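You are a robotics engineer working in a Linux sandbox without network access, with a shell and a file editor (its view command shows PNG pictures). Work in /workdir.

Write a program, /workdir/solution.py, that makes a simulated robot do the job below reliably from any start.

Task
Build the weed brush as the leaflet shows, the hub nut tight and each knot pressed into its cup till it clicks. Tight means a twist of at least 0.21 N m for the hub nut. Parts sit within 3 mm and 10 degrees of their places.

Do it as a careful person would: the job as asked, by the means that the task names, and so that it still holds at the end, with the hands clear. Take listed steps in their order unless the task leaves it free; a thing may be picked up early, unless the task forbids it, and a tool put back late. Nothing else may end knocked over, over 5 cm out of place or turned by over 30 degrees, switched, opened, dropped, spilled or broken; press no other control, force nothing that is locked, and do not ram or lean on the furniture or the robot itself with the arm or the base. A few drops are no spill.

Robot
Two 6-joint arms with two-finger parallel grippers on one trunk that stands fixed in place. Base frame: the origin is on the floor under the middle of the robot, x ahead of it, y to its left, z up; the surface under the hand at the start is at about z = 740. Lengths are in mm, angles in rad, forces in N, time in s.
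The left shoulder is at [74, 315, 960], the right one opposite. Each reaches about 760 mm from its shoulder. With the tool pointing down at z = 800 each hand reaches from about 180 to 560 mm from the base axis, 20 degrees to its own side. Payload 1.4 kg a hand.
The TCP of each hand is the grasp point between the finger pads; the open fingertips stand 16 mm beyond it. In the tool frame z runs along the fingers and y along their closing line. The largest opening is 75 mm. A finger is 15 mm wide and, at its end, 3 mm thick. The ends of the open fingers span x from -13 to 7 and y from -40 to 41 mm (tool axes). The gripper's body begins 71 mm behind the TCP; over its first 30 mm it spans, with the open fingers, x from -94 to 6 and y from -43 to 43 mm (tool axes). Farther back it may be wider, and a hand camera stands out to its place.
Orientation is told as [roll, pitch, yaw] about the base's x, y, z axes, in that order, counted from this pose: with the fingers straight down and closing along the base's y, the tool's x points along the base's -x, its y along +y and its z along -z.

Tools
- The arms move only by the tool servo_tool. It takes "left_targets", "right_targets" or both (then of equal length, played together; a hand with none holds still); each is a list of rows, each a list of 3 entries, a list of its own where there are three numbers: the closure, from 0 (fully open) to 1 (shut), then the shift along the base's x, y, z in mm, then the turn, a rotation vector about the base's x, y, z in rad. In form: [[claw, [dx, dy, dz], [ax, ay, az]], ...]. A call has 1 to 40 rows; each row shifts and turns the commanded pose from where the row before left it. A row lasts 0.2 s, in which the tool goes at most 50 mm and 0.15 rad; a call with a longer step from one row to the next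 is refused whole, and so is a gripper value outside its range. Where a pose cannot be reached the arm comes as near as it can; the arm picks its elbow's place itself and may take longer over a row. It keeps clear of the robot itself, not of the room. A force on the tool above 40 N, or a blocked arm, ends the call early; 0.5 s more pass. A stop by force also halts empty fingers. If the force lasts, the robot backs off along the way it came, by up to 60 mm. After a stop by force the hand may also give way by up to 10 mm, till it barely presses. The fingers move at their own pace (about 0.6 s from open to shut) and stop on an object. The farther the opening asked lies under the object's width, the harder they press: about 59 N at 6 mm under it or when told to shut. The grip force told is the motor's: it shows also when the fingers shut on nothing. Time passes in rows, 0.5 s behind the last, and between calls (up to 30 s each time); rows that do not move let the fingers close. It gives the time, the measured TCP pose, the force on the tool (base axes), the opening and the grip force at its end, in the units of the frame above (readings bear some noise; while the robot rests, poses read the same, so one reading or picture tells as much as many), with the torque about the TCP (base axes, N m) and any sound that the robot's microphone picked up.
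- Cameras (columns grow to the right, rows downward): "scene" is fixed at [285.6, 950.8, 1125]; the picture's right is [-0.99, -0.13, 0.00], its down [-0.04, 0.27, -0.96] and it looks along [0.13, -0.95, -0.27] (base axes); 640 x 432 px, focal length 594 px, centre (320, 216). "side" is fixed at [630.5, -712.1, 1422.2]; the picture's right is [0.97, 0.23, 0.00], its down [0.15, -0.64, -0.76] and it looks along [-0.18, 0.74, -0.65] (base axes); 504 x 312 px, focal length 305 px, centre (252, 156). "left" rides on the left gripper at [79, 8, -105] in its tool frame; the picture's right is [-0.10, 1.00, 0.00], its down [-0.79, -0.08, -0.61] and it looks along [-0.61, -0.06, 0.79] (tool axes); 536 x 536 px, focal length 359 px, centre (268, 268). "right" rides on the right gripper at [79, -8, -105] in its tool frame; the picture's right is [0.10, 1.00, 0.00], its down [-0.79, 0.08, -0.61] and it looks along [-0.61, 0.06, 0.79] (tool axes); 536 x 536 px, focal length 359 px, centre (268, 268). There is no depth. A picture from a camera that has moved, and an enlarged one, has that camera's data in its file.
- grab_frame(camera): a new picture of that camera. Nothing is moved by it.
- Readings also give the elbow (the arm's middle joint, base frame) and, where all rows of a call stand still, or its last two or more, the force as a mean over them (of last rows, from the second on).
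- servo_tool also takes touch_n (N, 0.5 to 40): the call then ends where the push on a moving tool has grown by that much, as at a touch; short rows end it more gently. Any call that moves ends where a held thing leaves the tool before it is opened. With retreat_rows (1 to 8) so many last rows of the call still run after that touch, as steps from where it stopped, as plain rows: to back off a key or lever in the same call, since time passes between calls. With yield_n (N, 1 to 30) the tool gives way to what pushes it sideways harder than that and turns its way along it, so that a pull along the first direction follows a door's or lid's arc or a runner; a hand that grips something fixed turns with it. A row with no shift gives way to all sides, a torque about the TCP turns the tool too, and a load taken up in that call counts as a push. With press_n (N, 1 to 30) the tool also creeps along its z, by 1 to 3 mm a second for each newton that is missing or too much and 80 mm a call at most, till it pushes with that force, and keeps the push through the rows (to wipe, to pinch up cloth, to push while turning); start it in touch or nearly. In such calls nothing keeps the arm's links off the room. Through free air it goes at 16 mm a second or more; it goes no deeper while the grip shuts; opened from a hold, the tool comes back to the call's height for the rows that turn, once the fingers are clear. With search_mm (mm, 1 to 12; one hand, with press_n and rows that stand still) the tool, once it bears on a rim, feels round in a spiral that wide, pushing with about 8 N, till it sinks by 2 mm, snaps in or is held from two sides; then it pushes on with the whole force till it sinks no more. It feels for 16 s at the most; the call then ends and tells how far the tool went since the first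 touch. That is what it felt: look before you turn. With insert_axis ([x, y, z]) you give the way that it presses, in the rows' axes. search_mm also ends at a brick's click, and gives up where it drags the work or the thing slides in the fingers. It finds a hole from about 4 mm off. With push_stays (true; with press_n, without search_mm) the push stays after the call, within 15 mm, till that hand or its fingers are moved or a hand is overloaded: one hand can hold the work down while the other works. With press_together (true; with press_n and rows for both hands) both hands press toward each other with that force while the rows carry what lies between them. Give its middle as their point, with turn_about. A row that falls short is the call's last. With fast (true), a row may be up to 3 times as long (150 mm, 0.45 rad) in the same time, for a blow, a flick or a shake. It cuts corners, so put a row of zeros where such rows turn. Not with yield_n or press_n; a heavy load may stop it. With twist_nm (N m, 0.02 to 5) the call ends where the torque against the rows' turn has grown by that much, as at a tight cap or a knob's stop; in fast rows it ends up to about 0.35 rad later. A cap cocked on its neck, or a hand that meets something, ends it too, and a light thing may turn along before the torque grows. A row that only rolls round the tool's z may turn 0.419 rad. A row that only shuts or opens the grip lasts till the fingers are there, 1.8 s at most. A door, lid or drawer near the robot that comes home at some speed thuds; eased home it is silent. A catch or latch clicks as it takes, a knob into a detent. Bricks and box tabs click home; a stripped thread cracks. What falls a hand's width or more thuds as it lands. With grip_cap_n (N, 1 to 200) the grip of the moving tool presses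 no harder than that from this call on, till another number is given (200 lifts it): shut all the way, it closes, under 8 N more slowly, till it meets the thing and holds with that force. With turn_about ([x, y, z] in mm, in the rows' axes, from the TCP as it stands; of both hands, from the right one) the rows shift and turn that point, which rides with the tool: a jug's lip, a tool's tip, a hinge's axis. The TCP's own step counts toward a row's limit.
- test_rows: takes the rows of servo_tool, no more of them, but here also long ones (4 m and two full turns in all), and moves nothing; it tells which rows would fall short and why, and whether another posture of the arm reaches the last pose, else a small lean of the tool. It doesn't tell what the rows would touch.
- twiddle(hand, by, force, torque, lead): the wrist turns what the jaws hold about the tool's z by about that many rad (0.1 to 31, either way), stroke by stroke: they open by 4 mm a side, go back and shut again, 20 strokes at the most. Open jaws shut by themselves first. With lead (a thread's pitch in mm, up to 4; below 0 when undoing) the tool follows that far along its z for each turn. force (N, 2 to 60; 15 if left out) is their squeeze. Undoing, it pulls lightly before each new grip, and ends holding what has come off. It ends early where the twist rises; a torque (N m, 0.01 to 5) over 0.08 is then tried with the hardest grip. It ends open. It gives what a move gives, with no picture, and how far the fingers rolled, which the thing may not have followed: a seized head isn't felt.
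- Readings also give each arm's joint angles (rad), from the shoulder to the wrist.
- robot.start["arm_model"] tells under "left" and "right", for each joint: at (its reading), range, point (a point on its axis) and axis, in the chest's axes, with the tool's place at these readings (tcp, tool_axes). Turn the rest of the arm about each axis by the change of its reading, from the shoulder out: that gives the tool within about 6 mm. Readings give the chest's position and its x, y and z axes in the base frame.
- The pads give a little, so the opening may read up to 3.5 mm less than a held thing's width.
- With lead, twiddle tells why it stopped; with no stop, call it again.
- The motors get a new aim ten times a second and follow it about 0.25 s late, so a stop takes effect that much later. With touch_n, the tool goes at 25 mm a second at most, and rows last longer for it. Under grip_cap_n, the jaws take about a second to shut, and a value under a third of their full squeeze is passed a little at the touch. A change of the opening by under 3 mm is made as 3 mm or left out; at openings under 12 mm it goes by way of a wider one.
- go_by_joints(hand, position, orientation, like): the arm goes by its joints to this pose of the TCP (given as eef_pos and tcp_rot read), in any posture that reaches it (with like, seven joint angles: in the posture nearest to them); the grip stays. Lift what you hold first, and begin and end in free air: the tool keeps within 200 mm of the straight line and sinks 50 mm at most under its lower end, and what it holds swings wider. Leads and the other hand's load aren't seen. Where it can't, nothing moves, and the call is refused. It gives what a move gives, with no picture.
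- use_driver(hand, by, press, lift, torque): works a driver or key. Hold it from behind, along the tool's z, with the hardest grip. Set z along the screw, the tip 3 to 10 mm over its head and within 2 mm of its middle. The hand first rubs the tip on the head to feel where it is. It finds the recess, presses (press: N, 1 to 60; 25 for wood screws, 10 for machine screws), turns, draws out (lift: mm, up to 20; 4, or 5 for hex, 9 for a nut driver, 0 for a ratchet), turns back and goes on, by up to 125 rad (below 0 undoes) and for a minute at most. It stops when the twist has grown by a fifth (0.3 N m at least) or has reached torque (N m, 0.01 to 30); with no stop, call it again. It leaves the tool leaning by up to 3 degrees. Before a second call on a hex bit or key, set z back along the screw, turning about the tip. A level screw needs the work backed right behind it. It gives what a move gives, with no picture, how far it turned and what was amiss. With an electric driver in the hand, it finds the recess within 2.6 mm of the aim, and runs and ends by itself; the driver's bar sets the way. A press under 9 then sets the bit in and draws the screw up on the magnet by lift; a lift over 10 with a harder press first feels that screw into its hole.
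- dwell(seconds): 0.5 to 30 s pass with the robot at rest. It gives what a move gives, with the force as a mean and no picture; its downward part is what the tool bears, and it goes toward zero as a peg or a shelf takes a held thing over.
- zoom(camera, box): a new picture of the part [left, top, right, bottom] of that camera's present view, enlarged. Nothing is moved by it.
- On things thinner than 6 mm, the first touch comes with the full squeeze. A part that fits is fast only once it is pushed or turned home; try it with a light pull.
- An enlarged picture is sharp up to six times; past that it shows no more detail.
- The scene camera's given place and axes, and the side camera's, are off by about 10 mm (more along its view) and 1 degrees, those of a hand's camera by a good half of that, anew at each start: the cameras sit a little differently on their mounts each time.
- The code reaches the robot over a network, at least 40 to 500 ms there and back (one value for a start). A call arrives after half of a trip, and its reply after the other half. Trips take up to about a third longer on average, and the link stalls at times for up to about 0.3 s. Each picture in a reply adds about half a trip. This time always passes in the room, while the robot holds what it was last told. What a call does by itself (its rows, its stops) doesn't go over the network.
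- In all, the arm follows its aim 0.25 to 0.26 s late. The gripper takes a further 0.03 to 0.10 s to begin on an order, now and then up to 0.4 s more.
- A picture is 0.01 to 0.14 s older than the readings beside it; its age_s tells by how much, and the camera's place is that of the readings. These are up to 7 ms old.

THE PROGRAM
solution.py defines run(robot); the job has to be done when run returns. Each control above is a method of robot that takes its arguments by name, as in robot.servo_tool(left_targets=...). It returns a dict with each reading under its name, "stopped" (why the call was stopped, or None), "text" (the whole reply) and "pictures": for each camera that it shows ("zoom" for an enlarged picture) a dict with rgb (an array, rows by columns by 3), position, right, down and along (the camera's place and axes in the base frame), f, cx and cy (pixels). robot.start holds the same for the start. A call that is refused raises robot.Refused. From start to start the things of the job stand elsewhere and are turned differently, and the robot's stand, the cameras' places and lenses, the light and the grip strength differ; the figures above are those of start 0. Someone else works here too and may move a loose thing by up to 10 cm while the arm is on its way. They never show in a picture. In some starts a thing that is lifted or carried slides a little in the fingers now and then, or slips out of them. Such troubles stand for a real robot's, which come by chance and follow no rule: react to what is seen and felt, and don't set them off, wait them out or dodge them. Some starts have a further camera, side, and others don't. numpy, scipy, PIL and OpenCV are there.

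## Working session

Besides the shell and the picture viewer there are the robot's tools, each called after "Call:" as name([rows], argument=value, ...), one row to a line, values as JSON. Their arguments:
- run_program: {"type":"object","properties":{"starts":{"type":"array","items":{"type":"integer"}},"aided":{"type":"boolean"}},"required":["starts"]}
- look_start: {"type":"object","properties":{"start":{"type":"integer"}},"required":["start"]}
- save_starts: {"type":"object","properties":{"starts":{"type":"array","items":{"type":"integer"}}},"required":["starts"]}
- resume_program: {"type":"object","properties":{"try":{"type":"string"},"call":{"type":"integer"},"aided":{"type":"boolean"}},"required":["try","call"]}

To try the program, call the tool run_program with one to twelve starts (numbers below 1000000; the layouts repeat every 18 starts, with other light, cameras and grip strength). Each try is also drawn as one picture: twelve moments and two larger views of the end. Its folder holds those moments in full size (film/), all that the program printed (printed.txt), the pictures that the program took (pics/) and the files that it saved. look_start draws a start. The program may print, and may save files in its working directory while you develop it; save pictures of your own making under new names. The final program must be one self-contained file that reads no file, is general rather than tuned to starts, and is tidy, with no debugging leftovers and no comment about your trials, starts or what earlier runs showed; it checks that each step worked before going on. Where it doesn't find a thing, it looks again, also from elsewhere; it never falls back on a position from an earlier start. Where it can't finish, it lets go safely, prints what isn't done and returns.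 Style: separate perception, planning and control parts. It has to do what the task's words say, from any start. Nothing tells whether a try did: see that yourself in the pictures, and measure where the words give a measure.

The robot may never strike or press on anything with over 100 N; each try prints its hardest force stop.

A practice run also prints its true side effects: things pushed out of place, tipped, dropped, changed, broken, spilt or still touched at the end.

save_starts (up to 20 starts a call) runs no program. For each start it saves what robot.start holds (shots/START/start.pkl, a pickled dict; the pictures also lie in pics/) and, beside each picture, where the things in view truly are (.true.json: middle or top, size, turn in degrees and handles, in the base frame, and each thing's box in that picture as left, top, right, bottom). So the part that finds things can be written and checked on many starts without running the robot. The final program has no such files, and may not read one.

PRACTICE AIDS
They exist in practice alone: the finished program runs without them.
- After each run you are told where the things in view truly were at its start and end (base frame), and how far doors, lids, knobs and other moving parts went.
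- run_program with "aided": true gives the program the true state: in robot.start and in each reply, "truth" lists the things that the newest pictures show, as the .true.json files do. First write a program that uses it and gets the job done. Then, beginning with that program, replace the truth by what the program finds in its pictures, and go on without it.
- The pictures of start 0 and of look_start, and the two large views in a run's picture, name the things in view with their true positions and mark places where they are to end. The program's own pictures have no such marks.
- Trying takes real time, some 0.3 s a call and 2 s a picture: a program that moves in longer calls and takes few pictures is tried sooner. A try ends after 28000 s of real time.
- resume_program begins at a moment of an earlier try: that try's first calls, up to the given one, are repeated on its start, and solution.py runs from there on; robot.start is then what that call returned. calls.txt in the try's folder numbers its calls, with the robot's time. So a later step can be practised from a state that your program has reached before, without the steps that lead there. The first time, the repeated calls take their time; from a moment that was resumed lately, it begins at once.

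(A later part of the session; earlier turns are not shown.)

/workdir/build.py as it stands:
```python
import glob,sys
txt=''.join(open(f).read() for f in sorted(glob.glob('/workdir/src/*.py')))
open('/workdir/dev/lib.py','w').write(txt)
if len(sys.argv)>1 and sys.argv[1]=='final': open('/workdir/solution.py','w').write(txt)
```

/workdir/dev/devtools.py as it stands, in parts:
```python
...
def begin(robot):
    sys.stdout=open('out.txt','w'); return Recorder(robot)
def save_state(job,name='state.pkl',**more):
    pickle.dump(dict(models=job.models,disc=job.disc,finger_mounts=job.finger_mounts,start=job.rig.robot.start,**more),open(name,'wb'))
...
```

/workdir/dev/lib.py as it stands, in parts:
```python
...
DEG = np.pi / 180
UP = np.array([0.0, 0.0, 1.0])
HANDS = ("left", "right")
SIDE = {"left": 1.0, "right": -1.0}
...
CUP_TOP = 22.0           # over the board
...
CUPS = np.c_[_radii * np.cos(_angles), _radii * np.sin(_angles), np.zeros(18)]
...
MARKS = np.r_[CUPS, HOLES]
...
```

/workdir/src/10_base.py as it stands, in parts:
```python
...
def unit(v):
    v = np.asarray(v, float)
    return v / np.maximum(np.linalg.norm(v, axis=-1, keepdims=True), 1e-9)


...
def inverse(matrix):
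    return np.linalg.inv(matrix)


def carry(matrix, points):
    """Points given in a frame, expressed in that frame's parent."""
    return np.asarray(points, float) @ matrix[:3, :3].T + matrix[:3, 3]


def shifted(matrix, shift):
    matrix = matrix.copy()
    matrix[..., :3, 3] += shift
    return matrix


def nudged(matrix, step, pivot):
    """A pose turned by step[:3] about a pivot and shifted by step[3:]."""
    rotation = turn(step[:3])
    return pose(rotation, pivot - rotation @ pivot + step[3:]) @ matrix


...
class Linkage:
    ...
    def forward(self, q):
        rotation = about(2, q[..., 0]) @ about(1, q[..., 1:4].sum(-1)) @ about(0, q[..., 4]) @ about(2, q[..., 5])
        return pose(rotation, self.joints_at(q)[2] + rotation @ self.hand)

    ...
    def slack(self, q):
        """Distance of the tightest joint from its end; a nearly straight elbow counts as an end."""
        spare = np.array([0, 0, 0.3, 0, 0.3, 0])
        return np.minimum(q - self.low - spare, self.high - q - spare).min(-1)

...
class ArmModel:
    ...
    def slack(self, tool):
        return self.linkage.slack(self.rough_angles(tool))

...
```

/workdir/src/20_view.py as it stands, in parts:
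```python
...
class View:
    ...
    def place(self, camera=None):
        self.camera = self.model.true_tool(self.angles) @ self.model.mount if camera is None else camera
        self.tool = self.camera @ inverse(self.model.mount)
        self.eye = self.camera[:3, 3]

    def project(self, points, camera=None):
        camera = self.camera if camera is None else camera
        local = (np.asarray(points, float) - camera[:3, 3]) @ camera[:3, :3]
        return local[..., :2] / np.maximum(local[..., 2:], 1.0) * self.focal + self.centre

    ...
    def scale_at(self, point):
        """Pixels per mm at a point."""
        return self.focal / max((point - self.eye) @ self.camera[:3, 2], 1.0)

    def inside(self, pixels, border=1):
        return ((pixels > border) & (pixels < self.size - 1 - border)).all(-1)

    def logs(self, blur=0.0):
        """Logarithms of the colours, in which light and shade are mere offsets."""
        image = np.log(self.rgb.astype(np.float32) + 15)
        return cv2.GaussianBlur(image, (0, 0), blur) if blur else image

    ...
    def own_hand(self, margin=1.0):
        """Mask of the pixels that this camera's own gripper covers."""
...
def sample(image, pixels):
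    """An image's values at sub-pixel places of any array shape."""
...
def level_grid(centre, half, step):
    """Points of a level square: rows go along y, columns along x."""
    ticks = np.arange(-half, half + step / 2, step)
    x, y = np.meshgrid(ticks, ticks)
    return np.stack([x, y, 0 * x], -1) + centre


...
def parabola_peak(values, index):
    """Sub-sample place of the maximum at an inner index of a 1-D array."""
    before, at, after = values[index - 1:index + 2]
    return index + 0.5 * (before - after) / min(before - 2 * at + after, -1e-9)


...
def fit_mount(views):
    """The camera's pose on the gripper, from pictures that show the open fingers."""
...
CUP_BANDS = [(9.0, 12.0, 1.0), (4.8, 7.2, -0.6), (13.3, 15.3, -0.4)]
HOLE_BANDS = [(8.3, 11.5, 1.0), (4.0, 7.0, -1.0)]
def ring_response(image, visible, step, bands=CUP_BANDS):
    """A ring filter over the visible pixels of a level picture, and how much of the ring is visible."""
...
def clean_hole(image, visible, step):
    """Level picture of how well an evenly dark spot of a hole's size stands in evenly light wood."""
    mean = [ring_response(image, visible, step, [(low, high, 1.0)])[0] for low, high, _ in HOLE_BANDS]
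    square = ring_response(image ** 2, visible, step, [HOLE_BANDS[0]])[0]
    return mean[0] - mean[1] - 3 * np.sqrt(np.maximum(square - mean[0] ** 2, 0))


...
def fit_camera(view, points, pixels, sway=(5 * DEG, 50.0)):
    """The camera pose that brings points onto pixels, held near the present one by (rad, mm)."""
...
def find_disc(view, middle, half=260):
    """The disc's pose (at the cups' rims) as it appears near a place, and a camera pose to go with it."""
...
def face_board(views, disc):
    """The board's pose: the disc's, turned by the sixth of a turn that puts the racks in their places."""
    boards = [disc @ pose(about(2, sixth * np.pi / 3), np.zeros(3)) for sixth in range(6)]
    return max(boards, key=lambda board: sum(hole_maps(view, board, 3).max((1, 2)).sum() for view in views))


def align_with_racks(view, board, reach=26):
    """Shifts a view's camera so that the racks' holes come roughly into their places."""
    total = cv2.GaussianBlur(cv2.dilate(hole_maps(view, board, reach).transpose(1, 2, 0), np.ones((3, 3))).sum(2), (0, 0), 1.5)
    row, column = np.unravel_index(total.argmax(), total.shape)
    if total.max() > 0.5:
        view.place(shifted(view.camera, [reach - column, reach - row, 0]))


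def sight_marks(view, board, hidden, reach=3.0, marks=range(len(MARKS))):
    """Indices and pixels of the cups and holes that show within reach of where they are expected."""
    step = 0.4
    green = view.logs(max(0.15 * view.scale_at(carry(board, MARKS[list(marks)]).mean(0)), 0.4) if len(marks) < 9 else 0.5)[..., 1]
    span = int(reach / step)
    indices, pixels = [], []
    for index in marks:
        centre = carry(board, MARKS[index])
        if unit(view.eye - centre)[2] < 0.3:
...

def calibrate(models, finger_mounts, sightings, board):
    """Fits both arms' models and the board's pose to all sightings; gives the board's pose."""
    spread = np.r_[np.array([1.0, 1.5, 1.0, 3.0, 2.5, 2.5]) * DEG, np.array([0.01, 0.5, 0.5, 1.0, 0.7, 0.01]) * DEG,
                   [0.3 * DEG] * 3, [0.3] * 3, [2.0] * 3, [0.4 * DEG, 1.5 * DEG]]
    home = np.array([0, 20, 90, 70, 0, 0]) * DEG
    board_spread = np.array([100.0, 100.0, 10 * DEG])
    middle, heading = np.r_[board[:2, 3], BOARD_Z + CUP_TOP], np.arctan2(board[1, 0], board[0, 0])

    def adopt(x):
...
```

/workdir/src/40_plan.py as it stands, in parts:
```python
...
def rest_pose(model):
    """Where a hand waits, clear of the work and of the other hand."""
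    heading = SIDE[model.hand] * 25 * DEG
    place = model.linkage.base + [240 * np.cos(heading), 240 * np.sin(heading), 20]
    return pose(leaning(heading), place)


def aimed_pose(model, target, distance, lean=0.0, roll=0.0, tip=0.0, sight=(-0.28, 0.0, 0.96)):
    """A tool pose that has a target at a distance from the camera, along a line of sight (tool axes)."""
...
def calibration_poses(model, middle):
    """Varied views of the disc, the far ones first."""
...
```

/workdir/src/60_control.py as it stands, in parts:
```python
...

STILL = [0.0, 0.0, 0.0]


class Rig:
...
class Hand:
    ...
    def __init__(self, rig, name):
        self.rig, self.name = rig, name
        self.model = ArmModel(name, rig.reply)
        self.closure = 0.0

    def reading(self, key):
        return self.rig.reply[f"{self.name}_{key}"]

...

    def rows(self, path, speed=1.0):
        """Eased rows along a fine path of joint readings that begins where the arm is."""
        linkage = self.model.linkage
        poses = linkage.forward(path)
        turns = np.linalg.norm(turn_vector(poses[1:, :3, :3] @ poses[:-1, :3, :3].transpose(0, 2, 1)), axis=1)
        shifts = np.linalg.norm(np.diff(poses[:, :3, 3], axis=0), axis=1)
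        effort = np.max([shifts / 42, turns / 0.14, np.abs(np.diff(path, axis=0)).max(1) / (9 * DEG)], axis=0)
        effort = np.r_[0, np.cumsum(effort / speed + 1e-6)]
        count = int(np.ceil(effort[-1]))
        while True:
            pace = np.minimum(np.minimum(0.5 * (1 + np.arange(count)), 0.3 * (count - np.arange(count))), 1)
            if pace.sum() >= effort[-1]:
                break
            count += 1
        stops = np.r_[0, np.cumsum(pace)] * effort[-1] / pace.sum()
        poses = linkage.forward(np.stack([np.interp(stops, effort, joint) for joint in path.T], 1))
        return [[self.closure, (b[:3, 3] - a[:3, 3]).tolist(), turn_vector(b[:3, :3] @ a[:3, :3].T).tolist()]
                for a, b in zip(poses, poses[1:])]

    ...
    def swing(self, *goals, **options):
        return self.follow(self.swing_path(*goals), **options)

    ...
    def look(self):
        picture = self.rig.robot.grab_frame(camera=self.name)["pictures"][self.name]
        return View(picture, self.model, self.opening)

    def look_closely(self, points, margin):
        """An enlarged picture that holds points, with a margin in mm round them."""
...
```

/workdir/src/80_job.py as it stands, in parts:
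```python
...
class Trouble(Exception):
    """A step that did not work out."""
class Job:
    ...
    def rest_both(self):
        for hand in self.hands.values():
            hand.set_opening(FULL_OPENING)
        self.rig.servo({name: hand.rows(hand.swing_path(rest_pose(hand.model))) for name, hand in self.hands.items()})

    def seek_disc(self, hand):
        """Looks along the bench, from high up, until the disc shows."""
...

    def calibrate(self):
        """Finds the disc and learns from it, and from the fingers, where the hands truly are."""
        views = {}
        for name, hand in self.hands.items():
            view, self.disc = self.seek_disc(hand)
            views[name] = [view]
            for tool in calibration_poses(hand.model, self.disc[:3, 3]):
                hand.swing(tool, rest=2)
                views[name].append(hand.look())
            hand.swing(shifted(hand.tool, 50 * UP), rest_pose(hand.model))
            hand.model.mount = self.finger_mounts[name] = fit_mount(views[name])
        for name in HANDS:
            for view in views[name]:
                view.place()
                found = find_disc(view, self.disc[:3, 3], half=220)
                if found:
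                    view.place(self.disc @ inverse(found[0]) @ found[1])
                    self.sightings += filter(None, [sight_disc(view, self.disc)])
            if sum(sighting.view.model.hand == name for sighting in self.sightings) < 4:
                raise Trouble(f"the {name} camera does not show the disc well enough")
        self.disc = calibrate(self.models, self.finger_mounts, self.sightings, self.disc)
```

```bash
cd /workdir
python3 - <<'E'
import re
p='src/20_view.py'; t=open(p).read()
old=t[t.index('def sight_marks'):t.index('def calibrate')]
new='''def sight_marks(view, places, hidden, reach, marks):
    """Indices and pixels of the cups and holes that show within reach of their expected places."""
    step = 0.4
    green = view.logs(0.5)[..., 1]
    span = int(reach / step)
    indices, pixels = [], []
    for index in marks:
        centre = places[index]
        if unit(view.eye - centre)[2] < 0.3 or not view.inside(view.project(centre), -10):
            continue
        grid = level_grid(centre, 16 + span * step, step)
        spots = view.project(grid)
        visible = (view.inside(spots) & (sample(hidden, spots) == 0)).astype(np.float32)
        if visible.mean() < 0.4:
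            continue
        is_cup, image = index < len(CUPS), sample(green, spots)
        response, share = ring_response(image, visible, step, CUP_BANDS if is_cup else HOLE_BANDS)
        middle = len(grid) // 2
        window = np.s_[middle - span:middle + span + 1, middle - span:middle + span + 1]
        response = response[window]
        row, column = np.unravel_index(response.argmax(), response.shape)
        if not (0 < min(row, column) and max(row, column) < 2 * span):
            continue
        clear = response.max() if is_cup else clean_hole(image, visible, step)[window][row, column]
        if clear > 0.1 and share[window][row, column] > (0.7 if is_cup else 0.95):
            shift = np.array([parabola_peak(response[row], column), parabola_peak(response[:, column], row), span])
            indices.append(index)
            pixels.append(view.project(centre + (shift - span) * step))
    return np.array(indices, int), np.array(pixels).reshape(-1, 2)


@dataclass
class Sighting:
    """Marks seen in one view, with the weights that allow for the arm model's own scatter."""
    view: View
    marks: np.ndarray
    pixels: np.ndarray
    weights: np.ndarray


def sight_board(view, board, reach=3.0, marks=range(len(MARKS)), least=4):
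    """Sets a view's camera pose right by the board's marks; gives the Sighting, or None."""
    hidden, places = view.own_hand(2), carry(board, MARKS)
    for search in (reach, 2.5):
        found, pixels = sight_marks(view, places, hidden, search, marks)
        if len(found) < least:
            return None
        points = places[found]
        view.place(fit_camera(view, points, pixels, sway=(2 * DEG, 20.0)))
    scales = np.array([view.scale_at(point) for point in points])
    good = np.linalg.norm(view.project(points) - pixels, axis=1) < 0.5 + 0.6 * scales
    if good.sum() < max(least, 0.6 * len(found)):
        return None
    points, base = points[good], view.project(points[good])
    scatter = np.diag([0.15 * DEG] * 3 + [0.5] * 3)
    effects = np.array([(view.project(points, nudged(view.camera, step, view.tool[:3, 3])) - base).ravel()
                        for step in scatter])
    covariance = effects.T @ effects + np.diag(np.repeat(0.2 + 0.15 * scales[good], 2) ** 2)
    return Sighting(view, found[good], pixels[good], np.linalg.inv(np.linalg.cholesky(covariance)))


'''
t=t.replace(old,new); open(p,'w').write(t)

p='src/40_plan.py'; t=open(p).read()
t+='''
def viewing_pose(model, target, distance, roll=0.0, tip=0.0):
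    """The steepest view of a target that the arm reaches, or None."""
    for lean in range(-15, 55, 3):
        tool = aimed_pose(model, target, distance, lean * DEG, roll, tip)
        if model.slack(tool) > 6 * DEG:
            return tool
    return None


def survey_spots(hand, board):
    """Overlapping spots on a hand's half of the board, in the order of one sweep."""
    rows = [(-175, (350, 215, 70)), (-50, (100, 240, 380)), (75, (350, 215, 75))]
    return [carry(board, [x, SIDE[hand] * y, -CUP_TOP]) for x, columns in rows for y in columns]

'''
open(p,'w').write(t)

p='src/60_control.py'; t=open(p).read()
t=t.replace('''STILL = [0.0, 0.0, 0.0]
''','''STILL = [0.0, 0.0, 0.0]
FRICTION_LAG = np.array([0.07, 0.32, 0.19, 0.11, 0.03, 0.18]) * DEG
''')
t=t.replace('''        self.closure = 0.0

''','''        self.closure = 0.0
        self.lag = np.zeros(6)

''',1)
t=t.replace('''        poses = linkage.forward(np.stack([np.interp(stops, effort, joint) for joint in path.T], 1))
''','''        poses = linkage.forward(self.led(np.stack([np.interp(stops, effort, joint) for joint in path.T], 1)))
''')
t=t.replace('''    def rows(self, path''','''    def led(self, path):
        """A path with each joint aimed ahead by as much as friction makes it trail."""
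        lags = [self.lag]
        for step in np.diff(path, axis=0):
            lags.append(np.clip(lags[-1] + 4 * step, -FRICTION_LAG, FRICTION_LAG))
        self.lag = lags[-1]
        return path + lags

    def rows(self, path''')
open(p,'w').write(t)

p='src/80_job.py'; t=open(p).read()
t=t[:t.index('    def calibrate')]+'''    def calibrate(self):
        """Finds the disc and learns from it, and from the fingers, where the hands truly are."""
        views = []
        for name, hand in self.hands.items():
            view, self.disc = self.seek_disc(hand)
            own = [view]
            for tool in calibration_poses(hand.model, self.disc[:3, 3]):
                hand.swing(tool, rest=2)
                own.append(hand.look())
            hand.swing(shifted(hand.tool, 50 * UP), rest_pose(hand.model))
            hand.model.mount = self.finger_mounts[name] = fit_mount(own)
            views += own
        placed = []
        for view in views:
            view.place()
            found = find_disc(view, self.disc[:3, 3], half=220)
            if found:
                view.place(self.disc @ inverse(found[0]) @ found[1])
                if sight_board(view, self.disc, marks=range(len(CUPS))):
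                    placed.append(view)
        for name in HANDS:
            if sum(view.model.hand == name for view in placed) < 4:
                raise Trouble(f"the {name} camera does not show the disc well enough")
        self.board = face_board(placed[::2], self.disc)
        self.sightings = list(filter(None, (sight_board(view, self.board) for view in placed)))
        self.board = calibrate(self.models, self.finger_mounts, self.sightings, self.board)

    def survey(self):
        """Overlapping pictures of the whole board."""
        views = []
        for name, hand in self.hands.items():
            for spot in survey_spots(name, self.board):
                tool = viewing_pose(hand.model, spot, 280)
                if tool is not None:
                    hand.swing(tool, rest=3)
                    views.append(hand.look_closely(spot, 125))
            hand.swing(rest_pose(hand.model))
        return views

    def refine_calibration(self, views):
        for view in views:
            align_with_racks(view, self.board)
            self.sightings += filter(None, [sight_board(view, self.board, reach=5)])
        self.disc = self.board = calibrate(self.models, self.finger_mounts, self.sightings, self.board)
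        for view in views:
            view.place()
'''
open(p,'w').write(t)
E
python3 build.py; cat > solution.py <<'E'
import sys; sys.path.insert(0,'/workdir/dev')
from devtools import *
def run(robot):
    R=begin(robot); job=Job(R); t=time.process_time(); TR=[]
    z=robot.zoom
    def zoom(**k):
        r=z(**k); TR.append(r.get('truth')); return r
    R.zoom=zoom
    job.rest_both(); job.calibrate(); print('first',job.board[:3,3],np.degrees(np.arctan2(job.board[1,0],job.board[0,0])),len(job.sightings))
    V=job.survey(); job.refine_calibration(V)
    print('board',job.board[:3,3],np.degrees(np.arctan2(job.board[1,0],job.board[0,0])),len(job.sightings),len(V),'cpu',time.process_time()-t)
    for n,m in job.models.items(): print(n,m.offset/DEG,m.sag/DEG,m.mount[:3,3])
    save_state(job,sightings=job.sightings,views=V,truths=TR)
E
```

```text
(no output)
```

Call:
run_program(starts=[18,19,20,21,22,23,24,25,26], aided=true)

```text
start 18: the program ran to its end; ended at 139 s after 77 calls; force stops 0; side effects: none; picture: runs/019_start18/film.png
truly, at the start (base frame, mm): drive hub middle [348.0, 200.0, 756.0], turned -76.0 degrees; hub nut middle [595.0, -333.0, 759.0], turned -157.0 degrees; white knot middle [600.0, 222.0, 758.0], turned -6.0 degrees; white knot middle [470.0, 224.0, 779.0], turned 92.0 degrees; white knot middle [410.0, 337.0, 779.0], turned -90.0 degrees; white knot middle [580.0, -171.0, 758.0], turned 67.0 degrees; white knot middle [410.0, -221.0, 779.0], turned -90.0 degrees; white knot middle [619.0, -129.0, 758.0], turned -7.0 degrees; brown knot middle [552.0, 180.0, 758.0], turned 50.0 degrees; brown knot middle [591.0, 357.0, 758.0], turned -131.0 degrees; brown knot middle [470.0, 337.0, 779.0], turned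 -90.0 degrees; brown knot middle [470.0, -165.0, 779.0], turned -90.0 degrees; brown knot middle [569.0, -217.0, 758.0], turned 179.0 degrees; brown knot middle [353.0, -330.0, 758.0], turned -70.0 degrees; black knot middle [530.0, 225.0, 779.0], turned -90.0 degrees; black knot middle [530.0, 281.0, 779.0], turned -90.0 degrees
truly, at the end (base frame, mm): drive hub middle [348.0, 200.0, 756.0], turned -76.0 degrees; hub nut middle [595.0, -333.0, 759.0], turned -157.0 degrees; white knot middle [600.0, 222.0, 758.0], turned -6.0 degrees; white knot middle [470.0, 224.0, 779.0], turned 92.0 degrees; white knot middle [410.0, 337.0, 779.0], turned -90.0 degrees; white knot middle [580.0, -171.0, 758.0], turned 67.0 degrees; white knot middle [410.0, -221.0, 779.0], turned -90.0 degrees; white knot middle [619.0, -129.0, 758.0], turned -7.0 degrees; brown knot middle [552.0, 180.0, 758.0], turned 50.0 degrees; brown knot middle [591.0, 357.0, 758.0], turned -131.0 degrees; brown knot middle [470.0, 337.0, 779.0], turned -90.0 degrees; brown knot middle [470.0, -165.0, 779.0], turned -90.0 degrees; brown knot middle [569.0, -217.0, 758.0], turned 179.0 degrees; brown knot middle [353.0, -330.0, 758.0], turned -70.0 degrees; black knot middle [530.0, 225.0, 779.0], turned -90.0 degrees; black knot middle [530.0, 281.0, 779.0], turned -90.0 degrees

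start 19: the program ran to its end; ended at 149 s after 77 calls; force stops 0; side effects: none; picture: runs/019_start19/film.png
truly, at the start (base frame, mm): drive hub middle [340.0, 378.0, 756.0], turned -109.0 degrees; hub nut middle [587.0, -284.0, 759.0], turned -159.0 degrees; white knot middle [541.0, 181.0, 758.0], turned 89.0 degrees; white knot middle [586.0, 255.0, 758.0], turned 107.0 degrees; white knot middle [572.0, 294.0, 758.0], turned -11.0 degrees; white knot middle [410.0, -165.0, 779.0], turned -90.0 degrees; white knot middle [410.0, -221.0, 779.0], turned -90.0 degrees; white knot middle [563.0, -378.0, 758.0], turned -97.0 degrees; brown knot middle [418.0, 181.0, 758.0], turned 119.0 degrees; brown knot middle [597.0, 186.0, 758.0], turned -48.0 degrees; brown knot middle [470.0, 337.0, 779.0], turned -90.0 degrees; brown knot middle [465.0, -131.0, 758.0], turned 69.0 degrees; brown knot middle [470.0, -221.0, 779.0], turned -90.0 degrees; brown knot middle [401.0, -360.0, 758.0], turned 43.0 degrees; black knot middle [530.0, 225.0, 779.0], turned -90.0 degrees; black knot middle [470.0, 225.0, 780.0], turned 2.0 degrees
truly, at the end (base frame, mm): drive hub middle [340.0, 378.0, 756.0], turned -109.0 degrees; hub nut middle [587.0, -284.0, 759.0], turned -159.0 degrees; white knot middle [541.0, 181.0, 758.0], turned 89.0 degrees; white knot middle [586.0, 255.0, 758.0], turned 107.0 degrees; white knot middle [572.0, 294.0, 758.0], turned -11.0 degrees; white knot middle [410.0, -165.0, 779.0], turned -90.0 degrees; white knot middle [410.0, -221.0, 779.0], turned -90.0 degrees; white knot middle [563.0, -378.0, 758.0], turned -97.0 degrees; brown knot middle [418.0, 181.0, 758.0], turned 119.0 degrees; brown knot middle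 [597.0, 186.0, 758.0], turned -48.0 degrees; brown knot middle [470.0, 337.0, 779.0], turned -90.0 degrees; brown knot middle [465.0, -131.0, 758.0], turned 69.0 degrees; brown knot middle [470.0, -221.0, 779.0], turned -90.0 degrees; brown knot middle [401.0, -360.0, 758.0], turned 43.0 degrees; black knot middle [530.0, 225.0, 779.0], turned -90.0 degrees; black knot middle [470.0, 225.0, 780.0], turned 2.0 degrees

start 20: the program ran to its end; ended at 146 s after 77 calls; force stops 0; side effects: none; picture: runs/019_start20/film.png
truly, at the start (base frame, mm): drive hub middle [289.0, -10.0, 756.0], turned 2.0 degrees; hub nut middle [303.0, 85.0, 759.0], turned -156.0 degrees; white knot middle [327.0, 142.0, 758.0], turned 175.0 degrees; white knot middle [395.0, 138.0, 758.0], turned 99.0 degrees; white knot middle [534.0, 245.0, 758.0], turned 69.0 degrees; white knot middle [541.0, -249.0, 758.0], turned 56.0 degrees; white knot middle [542.0, -204.0, 758.0], turned -103.0 degrees; white knot middle [402.0, -365.0, 758.0], turned 94.0 degrees; brown knot middle [331.0, 190.0, 779.0], turned -178.0 degrees; brown knot middle [323.0, 288.0, 758.0], turned -160.0 degrees; brown knot middle [530.0, 290.0, 758.0], turned 162.0 degrees; brown knot middle [503.0, -161.0, 758.0], turned 108.0 degrees; brown knot middle [528.0, -297.0, 758.0], turned -152.0 degrees; brown knot middle [476.0, -410.0, 758.0], turned -18.0 degrees; black knot middle [420.0, 288.0, 779.0], turned 136.0 degrees; black knot middle [480.0, 231.0, 779.0], turned -90.0 degrees
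truly, at the end (base frame, mm): drive hub middle [289.0, -10.0, 756.0], turned 2.0 degrees; hub nut middle [303.0, 85.0, 759.0], turned -156.0 degrees; white knot middle [327.0, 142.0, 758.0], turned 175.0 degrees; white knot middle [395.0, 138.0, 758.0], turned 99.0 degrees; white knot middle [534.0, 245.0, 758.0], turned 69.0 degrees; white knot middle [541.0, -249.0, 758.0], turned 56.0 degrees; white knot middle [542.0, -204.0, 758.0], turned -103.0 degrees; white knot middle [402.0, -365.0, 758.0], turned 94.0 degrees; brown knot middle [331.0, 190.0, 779.0], turned -178.0 degrees; brown knot middle [323.0, 288.0, 758.0], turned -160.0 degrees; brown knot middle [530.0, 290.0, 758.0], turned 162.0 degrees; brown knot middle [503.0, -161.0, 758.0], turned 108.0 degrees; brown knot middle [528.0, -297.0, 758.0], turned -152.0 degrees; brown knot middle [476.0, -410.0, 758.0], turned -18.0 degrees; black knot middle [420.0, 288.0, 779.0], turned 136.0 degrees; black knot middle [480.0, 231.0, 779.0], turned -90.0 degrees

start 21: the program ran to its end; ended at 131 s after 77 calls; force stops 0; side effects: none; picture: runs/019_start21/film.png
truly, at the start (base frame, mm): drive hub middle [433.0, 404.0, 756.0], turned -123.0 degrees; hub nut middle [356.0, -261.0, 759.0], turned 12.0 degrees; white knot middle [410.0, 225.0, 779.0], turned -90.0 degrees; white knot middle [368.0, 267.0, 758.0], turned -163.0 degrees; white knot middle [410.0, 337.0, 779.0], turned -90.0 degrees; white knot middle [586.0, -231.0, 758.0], turned 4.0 degrees; white knot middle [410.0, -221.0, 779.0], turned -90.0 degrees; white knot middle [591.0, -282.0, 758.0], turned -31.0 degrees; brown knot middle [470.0, 197.0, 758.0], turned 77.0 degrees; brown knot middle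 [470.0, 281.0, 779.0], turned -90.0 degrees; brown knot middle [519.0, 371.0, 758.0], turned 59.0 degrees; brown knot middle [449.0, -117.0, 758.0], turned 93.0 degrees; brown knot middle [572.0, -162.0, 758.0], turned 150.0 degrees; brown knot middle [531.0, -351.0, 758.0], turned -173.0 degrees; black knot middle [579.0, 177.0, 758.0], turned 124.0 degrees; black knot middle [530.0, 281.0, 779.0], turned -90.0 degrees
truly, at the end (base frame, mm): drive hub middle [433.0, 404.0, 756.0], turned -123.0 degrees; hub nut middle [356.0, -261.0, 759.0], turned 12.0 degrees; white knot middle [410.0, 225.0, 779.0], turned -90.0 degrees; white knot middle [368.0, 267.0, 758.0], turned -163.0 degrees; white knot middle [410.0, 337.0, 779.0], turned -90.0 degrees; white knot middle [586.0, -231.0, 758.0], turned 4.0 degrees; white knot middle [410.0, -221.0, 779.0], turned -90.0 degrees; white knot middle [591.0, -282.0, 758.0], turned -31.0 degrees; brown knot middle [470.0, 197.0, 758.0], turned 77.0 degrees; brown knot middle [470.0, 281.0, 779.0], turned -90.0 degrees; brown knot middle [519.0, 371.0, 758.0], turned 59.0 degrees; brown knot middle [449.0, -117.0, 758.0], turned 93.0 degrees; brown knot middle [572.0, -162.0, 758.0], turned 150.0 degrees; brown knot middle [531.0, -351.0, 758.0], turned -173.0 degrees; black knot middle [579.0, 177.0, 758.0], turned 124.0 degrees; black knot middle [530.0, 281.0, 779.0], turned -90.0 degrees

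start 22: the program ran to its end; ended at 134 s after 77 calls; force stops 0; side effects: none; picture: runs/019_start22/film.png
truly, at the start (base frame, mm): drive hub middle [296.0, -63.0, 756.0], turned -69.0 degrees; hub nut middle [276.0, -368.0, 759.0], turned -134.0 degrees; white knot middle [319.0, 276.0, 758.0], turned 161.0 degrees; white knot middle [515.0, 260.0, 758.0], turned -178.0 degrees; white knot middle [420.0, 137.0, 758.0], turned 88.0 degrees; white knot middle [360.0, -215.0, 779.0], turned -90.0 degrees; white knot middle [360.0, -271.0, 779.0], turned -90.0 degrees; white knot middle [571.0, -250.0, 758.0], turned 14.0 degrees; brown knot middle [533.0, 165.0, 758.0], turned -138.0 degrees; brown knot middle [372.0, 122.0, 758.0], turned -97.0 degrees; brown knot middle [502.0, 129.0, 758.0], turned 107.0 degrees; brown knot middle [420.0, -215.0, 779.0], turned -90.0 degrees; brown knot middle [420.0, -271.0, 779.0], turned -90.0 degrees; brown knot middle [372.0, -403.0, 758.0], turned -173.0 degrees; black knot middle [325.0, 207.0, 758.0], turned 155.0 degrees; black knot middle [480.0, 231.0, 779.0], turned -90.0 degrees
truly, at the end (base frame, mm): drive hub middle [296.0, -63.0, 756.0], turned -69.0 degrees; hub nut middle [276.0, -368.0, 759.0], turned -134.0 degrees; white knot middle [319.0, 276.0, 758.0], turned 161.0 degrees; white knot middle [515.0, 260.0, 758.0], turned -178.0 degrees; white knot middle [420.0, 137.0, 758.0], turned 88.0 degrees; white knot middle [360.0, -215.0, 779.0], turned -90.0 degrees; white knot middle [360.0, -271.0, 779.0], turned -90.0 degrees; white knot middle [571.0, -250.0, 758.0], turned 14.0 degrees; brown knot middle [533.0, 165.0, 758.0], turned -138.0 degrees; brown knot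 middle [372.0, 122.0, 758.0], turned -97.0 degrees; brown knot middle [502.0, 129.0, 758.0], turned 107.0 degrees; brown knot middle [420.0, -215.0, 779.0], turned -90.0 degrees; brown knot middle [420.0, -271.0, 779.0], turned -90.0 degrees; brown knot middle [372.0, -403.0, 758.0], turned -173.0 degrees; black knot middle [325.0, 207.0, 758.0], turned 155.0 degrees; black knot middle [480.0, 231.0, 779.0], turned -90.0 degrees

start 23: the program ran to its end; ended at 133 s after 77 calls; force stops 0; side effects: none; picture: runs/019_start23/film.png
truly, at the start (base frame, mm): drive hub middle [305.0, 256.0, 756.0], turned -4.0 degrees; hub nut middle [579.0, -336.0, 759.0], turned -41.0 degrees; white knot middle [431.0, 143.0, 759.0], turned 55.0 degrees; white knot middle [542.0, 266.0, 758.0], turned 126.0 degrees; white knot middle [530.0, 177.0, 758.0], turned 113.0 degrees; white knot middle [403.0, -174.0, 758.0], turned -90.0 degrees; white knot middle [360.0, -271.0, 779.0], turned -90.0 degrees; white knot middle [355.0, -366.0, 759.0], turned -4.0 degrees; brown knot middle [529.0, 134.0, 758.0], turned 107.0 degrees; brown knot middle [420.0, 231.0, 779.0], turned -90.0 degrees; brown knot middle [330.0, 171.0, 758.0], turned 10.0 degrees; brown knot middle [478.0, -159.0, 758.0], turned 69.0 degrees; brown knot middle [420.0, -271.0, 779.0], turned -90.0 degrees; brown knot middle [405.0, -382.0, 758.0], turned -10.0 degrees; black knot middle [480.0, 175.0, 779.0], turned -90.0 degrees; black knot middle [527.0, 210.0, 758.0], turned -68.0 degrees
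truly, at the end (base frame, mm): drive hub middle [305.0, 256.0, 756.0], turned -4.0 degrees; hub nut middle [579.0, -336.0, 759.0], turned -41.0 degrees; white knot middle [431.0, 143.0, 759.0], turned 55.0 degrees; white knot middle [542.0, 266.0, 758.0], turned 126.0 degrees; white knot middle [530.0, 177.0, 758.0], turned 113.0 degrees; white knot middle [403.0, -174.0, 758.0], turned -90.0 degrees; white knot middle [360.0, -271.0, 779.0], turned -90.0 degrees; white knot middle [355.0, -366.0, 759.0], turned -4.0 degrees; brown knot middle [529.0, 134.0, 758.0], turned 107.0 degrees; brown knot middle [420.0, 231.0, 779.0], turned -90.0 degrees; brown knot middle [330.0, 171.0, 758.0], turned 10.0 degrees; brown knot middle [478.0, -159.0, 758.0], turned 69.0 degrees; brown knot middle [420.0, -271.0, 779.0], turned -90.0 degrees; brown knot middle [405.0, -382.0, 758.0], turned -10.0 degrees; black knot middle [480.0, 175.0, 779.0], turned -90.0 degrees; black knot middle [527.0, 210.0, 758.0], turned -68.0 degrees

start 24: the program ran to its end; ended at 131 s after 77 calls; force stops 0; side effects: none; picture: runs/019_start24/film.png
truly, at the start (base frame, mm): drive hub middle [270.0, 192.0, 755.0], turned 33.0 degrees; hub nut middle [294.0, -178.0, 759.0], turned -2.0 degrees; white knot middle [360.0, 225.0, 779.0], turned -90.0 degrees; white knot middle [434.0, 184.0, 758.0], turned -141.0 degrees; white knot middle [360.0, 337.0, 779.0], turned -90.0 degrees; white knot middle [360.0, -165.0, 779.0], turned -90.0 degrees; white knot middle [360.0, -221.0, 779.0], turned -90.0 degrees; white knot middle [275.0, 54.0, 756.0], turned 65.0 degrees; brown knot middle [384.0, 179.0, 758.0], turned -135.0 degrees; brown knot middle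 [548.0, 189.0, 758.0], turned 48.0 degrees; brown knot middle [420.0, 337.0, 779.0], turned -90.0 degrees; brown knot middle [538.0, -151.0, 758.0], turned 69.0 degrees; brown knot middle [518.0, -207.0, 758.0], turned -42.0 degrees; brown knot middle [431.0, -311.0, 758.0], turned 71.0 degrees; black knot middle [480.0, 225.0, 779.0], turned -90.0 degrees; black knot middle [523.0, 240.0, 758.0], turned 164.0 degrees
truly, at the end (base frame, mm): drive hub middle [270.0, 192.0, 755.0], turned 33.0 degrees; hub nut middle [294.0, -178.0, 759.0], turned -2.0 degrees; white knot middle [360.0, 225.0, 779.0], turned -90.0 degrees; white knot middle [434.0, 184.0, 758.0], turned -141.0 degrees; white knot middle [360.0, 337.0, 779.0], turned -90.0 degrees; white knot middle [360.0, -165.0, 779.0], turned -90.0 degrees; white knot middle [360.0, -221.0, 779.0], turned -90.0 degrees; white knot middle [275.0, 54.0, 756.0], turned 65.0 degrees; brown knot middle [384.0, 179.0, 758.0], turned -135.0 degrees; brown knot middle [548.0, 189.0, 758.0], turned 48.0 degrees; brown knot middle [420.0, 337.0, 779.0], turned -90.0 degrees; brown knot middle [538.0, -151.0, 758.0], turned 69.0 degrees; brown knot middle [518.0, -207.0, 758.0], turned -42.0 degrees; brown knot middle [431.0, -311.0, 758.0], turned 71.0 degrees; black knot middle [480.0, 225.0, 779.0], turned -90.0 degrees; black knot middle [523.0, 240.0, 758.0], turned 164.0 degrees

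start 25: the program ran to its end; ended at 140 s after 77 calls; force stops 0; side effects: none; picture: runs/019_start25/film.png
truly, at the start (base frame, mm): drive hub middle [345.0, 230.0, 756.0], turned -66.0 degrees; hub nut middle [357.0, -105.0, 759.0], turned 8.0 degrees; white knot middle [410.0, 225.0, 779.0], turned -90.0 degrees; white knot middle [410.0, 281.0, 779.0], turned -90.0 degrees; white knot middle [385.0, 363.0, 758.0], turned 145.0 degrees; white knot middle [368.0, -175.0, 758.0], turned -176.0 degrees; white knot middle [410.0, -221.0, 779.0], turned -90.0 degrees; white knot middle [436.0, -342.0, 758.0], turned -51.0 degrees; brown knot middle [465.0, 183.0, 759.0], turned 144.0 degrees; brown knot middle [582.0, 324.0, 758.0], turned 31.0 degrees; brown knot middle [470.0, 337.0, 779.0], turned -90.0 degrees; brown knot middle [497.0, -130.0, 758.0], turned -96.0 degrees; brown knot middle [470.0, -221.0, 779.0], turned -90.0 degrees; brown knot middle [334.0, -54.0, 757.0], turned -173.0 degrees; black knot middle [586.0, 180.0, 758.0], turned -33.0 degrees; black knot middle [525.0, 183.0, 758.0], turned -40.0 degrees
truly, at the end (base frame, mm): drive hub middle [345.0, 230.0, 756.0], turned -66.0 degrees; hub nut middle [357.0, -105.0, 759.0], turned 8.0 degrees; white knot middle [410.0, 225.0, 779.0], turned -90.0 degrees; white knot middle [410.0, 281.0, 779.0], turned -90.0 degrees; white knot middle [385.0, 363.0, 758.0], turned 145.0 degrees; white knot middle [368.0, -175.0, 758.0], turned -176.0 degrees; white knot middle [410.0, -221.0, 779.0], turned -90.0 degrees; white knot middle [436.0, -342.0, 758.0], turned -51.0 degrees; brown knot middle [465.0, 183.0, 759.0], turned 144.0 degrees; brown knot middle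 [582.0, 324.0, 758.0], turned 31.0 degrees; brown knot middle [470.0, 337.0, 779.0], turned -90.0 degrees; brown knot middle [497.0, -130.0, 758.0], turned -96.0 degrees; brown knot middle [470.0, -221.0, 779.0], turned -90.0 degrees; brown knot middle [334.0, -54.0, 757.0], turned -173.0 degrees; black knot middle [586.0, 180.0, 758.0], turned -33.0 degrees; black knot middle [525.0, 183.0, 758.0], turned -40.0 degrees

start 26: the program ran to its end; ended at 132 s after 77 calls; force stops 0; side effects: none; picture: runs/019_start26/film.png
truly, at the start (base frame, mm): drive hub middle [278.0, 190.0, 756.0], turned 152.0 degrees; hub nut middle [296.0, -147.0, 759.0], turned 135.0 degrees; white knot middle [377.0, 181.0, 758.0], turned 134.0 degrees; white knot middle [360.0, 281.0, 779.0], turned -90.0 degrees; white knot middle [326.0, 361.0, 758.0], turned 89.0 degrees; white knot middle [360.0, -165.0, 779.0], turned -90.0 degrees; white knot middle [351.0, -130.0, 758.0], turned -84.0 degrees; white knot middle [475.0, -327.0, 758.0], turned -85.0 degrees; brown knot middle [420.0, 225.0, 779.0], turned -90.0 degrees; brown knot middle [420.0, 281.0, 779.0], turned -90.0 degrees; brown knot middle [464.0, 186.0, 758.0], turned 95.0 degrees; brown knot middle [510.0, -122.0, 758.0], turned 109.0 degrees; brown knot middle [512.0, -172.0, 758.0], turned -177.0 degrees; brown knot middle [578.0, -189.0, 758.0], turned 78.0 degrees; black knot middle [542.0, 184.0, 758.0], turned -179.0 degrees; black knot middle [521.0, 252.0, 759.0], turned -154.0 degrees
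truly, at the end (base frame, mm): drive hub middle [278.0, 190.0, 756.0], turned 152.0 degrees; hub nut middle [296.0, -147.0, 759.0], turned 135.0 degrees; white knot middle [377.0, 181.0, 758.0], turned 134.0 degrees; white knot middle [360.0, 281.0, 779.0], turned -90.0 degrees; white knot middle [326.0, 361.0, 758.0], turned 89.0 degrees; white knot middle [360.0, -165.0, 779.0], turned -90.0 degrees; white knot middle [351.0, -130.0, 758.0], turned -84.0 degrees; white knot middle [475.0, -327.0, 758.0], turned -85.0 degrees; brown knot middle [420.0, 225.0, 779.0], turned -90.0 degrees; brown knot middle [420.0, 281.0, 779.0], turned -90.0 degrees; brown knot middle [464.0, 186.0, 758.0], turned 95.0 degrees; brown knot middle [510.0, -122.0, 758.0], turned 109.0 degrees; brown knot middle [512.0, -172.0, 758.0], turned -177.0 degrees; brown knot middle [578.0, -189.0, 758.0], turned 78.0 degrees; black knot middle [542.0, 184.0, 758.0], turned -179.0 degrees; black knot middle [521.0, 252.0, 759.0], turned -154.0 degrees
```

```bash
cd /workdir; for d in runs/019_*; do echo $d $(grep -h "^first\|^board" $d/out.txt) $(tail -1 $d/calls.txt); done; du -sh runs; df -h . | tail -1
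```

```text
runs/019_start18 first [506.95 30.44 771. ] 0.04510835480641175 18 board [506.21 30.49 771. ] 0.05824214754052474 26 18 cpu 23.474040745 77 139.0 s servo_tool
runs/019_start19 first [506.73 29.56 771. ] -0.16094710246450106 18 board [505.98 29.92 771. ] -0.02938618418951503 26 18 cpu 23.298918193000002 77 148.9 s servo_tool
runs/019_start20 first [457.19 -19.51 771. ] -0.021026800423187966 18 board [456.44 -19.52 771. ] -0.027556347268974688 26 18 cpu 23.362242925 77 146.2 s servo_tool
runs/019_start21 first [506.12 30.38 771. ] 0.16942721335015637 18 board [505.19 30.45 771. ] 0.18419001968524032 26 18 cpu 23.108122014 77 130.6 s servo_tool
runs/019_start22 first [456.87 -19.18 771. ] -0.10821547185323016 18 board [456.24 -19.39 771. ] -0.09366865134932834 26 18 cpu 24.202254804000003 77 133.7 s servo_tool
runs/019_start23 first [456.73 -19.34 771. ] -0.11638900817802438 18 board [456.44 -19.83 771. ] -0.0676465122483339 26 18 cpu 23.865738164 77 133.0 s servo_tool
runs/019_start24 first [457.94 30.84 771. ] -0.3003844880526881 18 board [456.87 31.44 771. ] -0.05552656971956976 26 18 cpu 22.178960823999997 77 131.1 s servo_tool
runs/019_start25 first [506.58 29.94 771. ] -0.02591391764885186 18 board [506.57 29.93 771. ] -0.04300433469730449 27 18 cpu 23.730616401 77 140.2 s servo_tool
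runs/019_start26 first [456.92 30.18 771. ] 0.17379501028356076 18 board [456.04 30.32 771. ] 0.19146414173388013 26 18 cpu 24.678321193 77 131.5 s servo_tool
1.2G	runs
/dev/vda        252G  2.9G   79G   4% /
```

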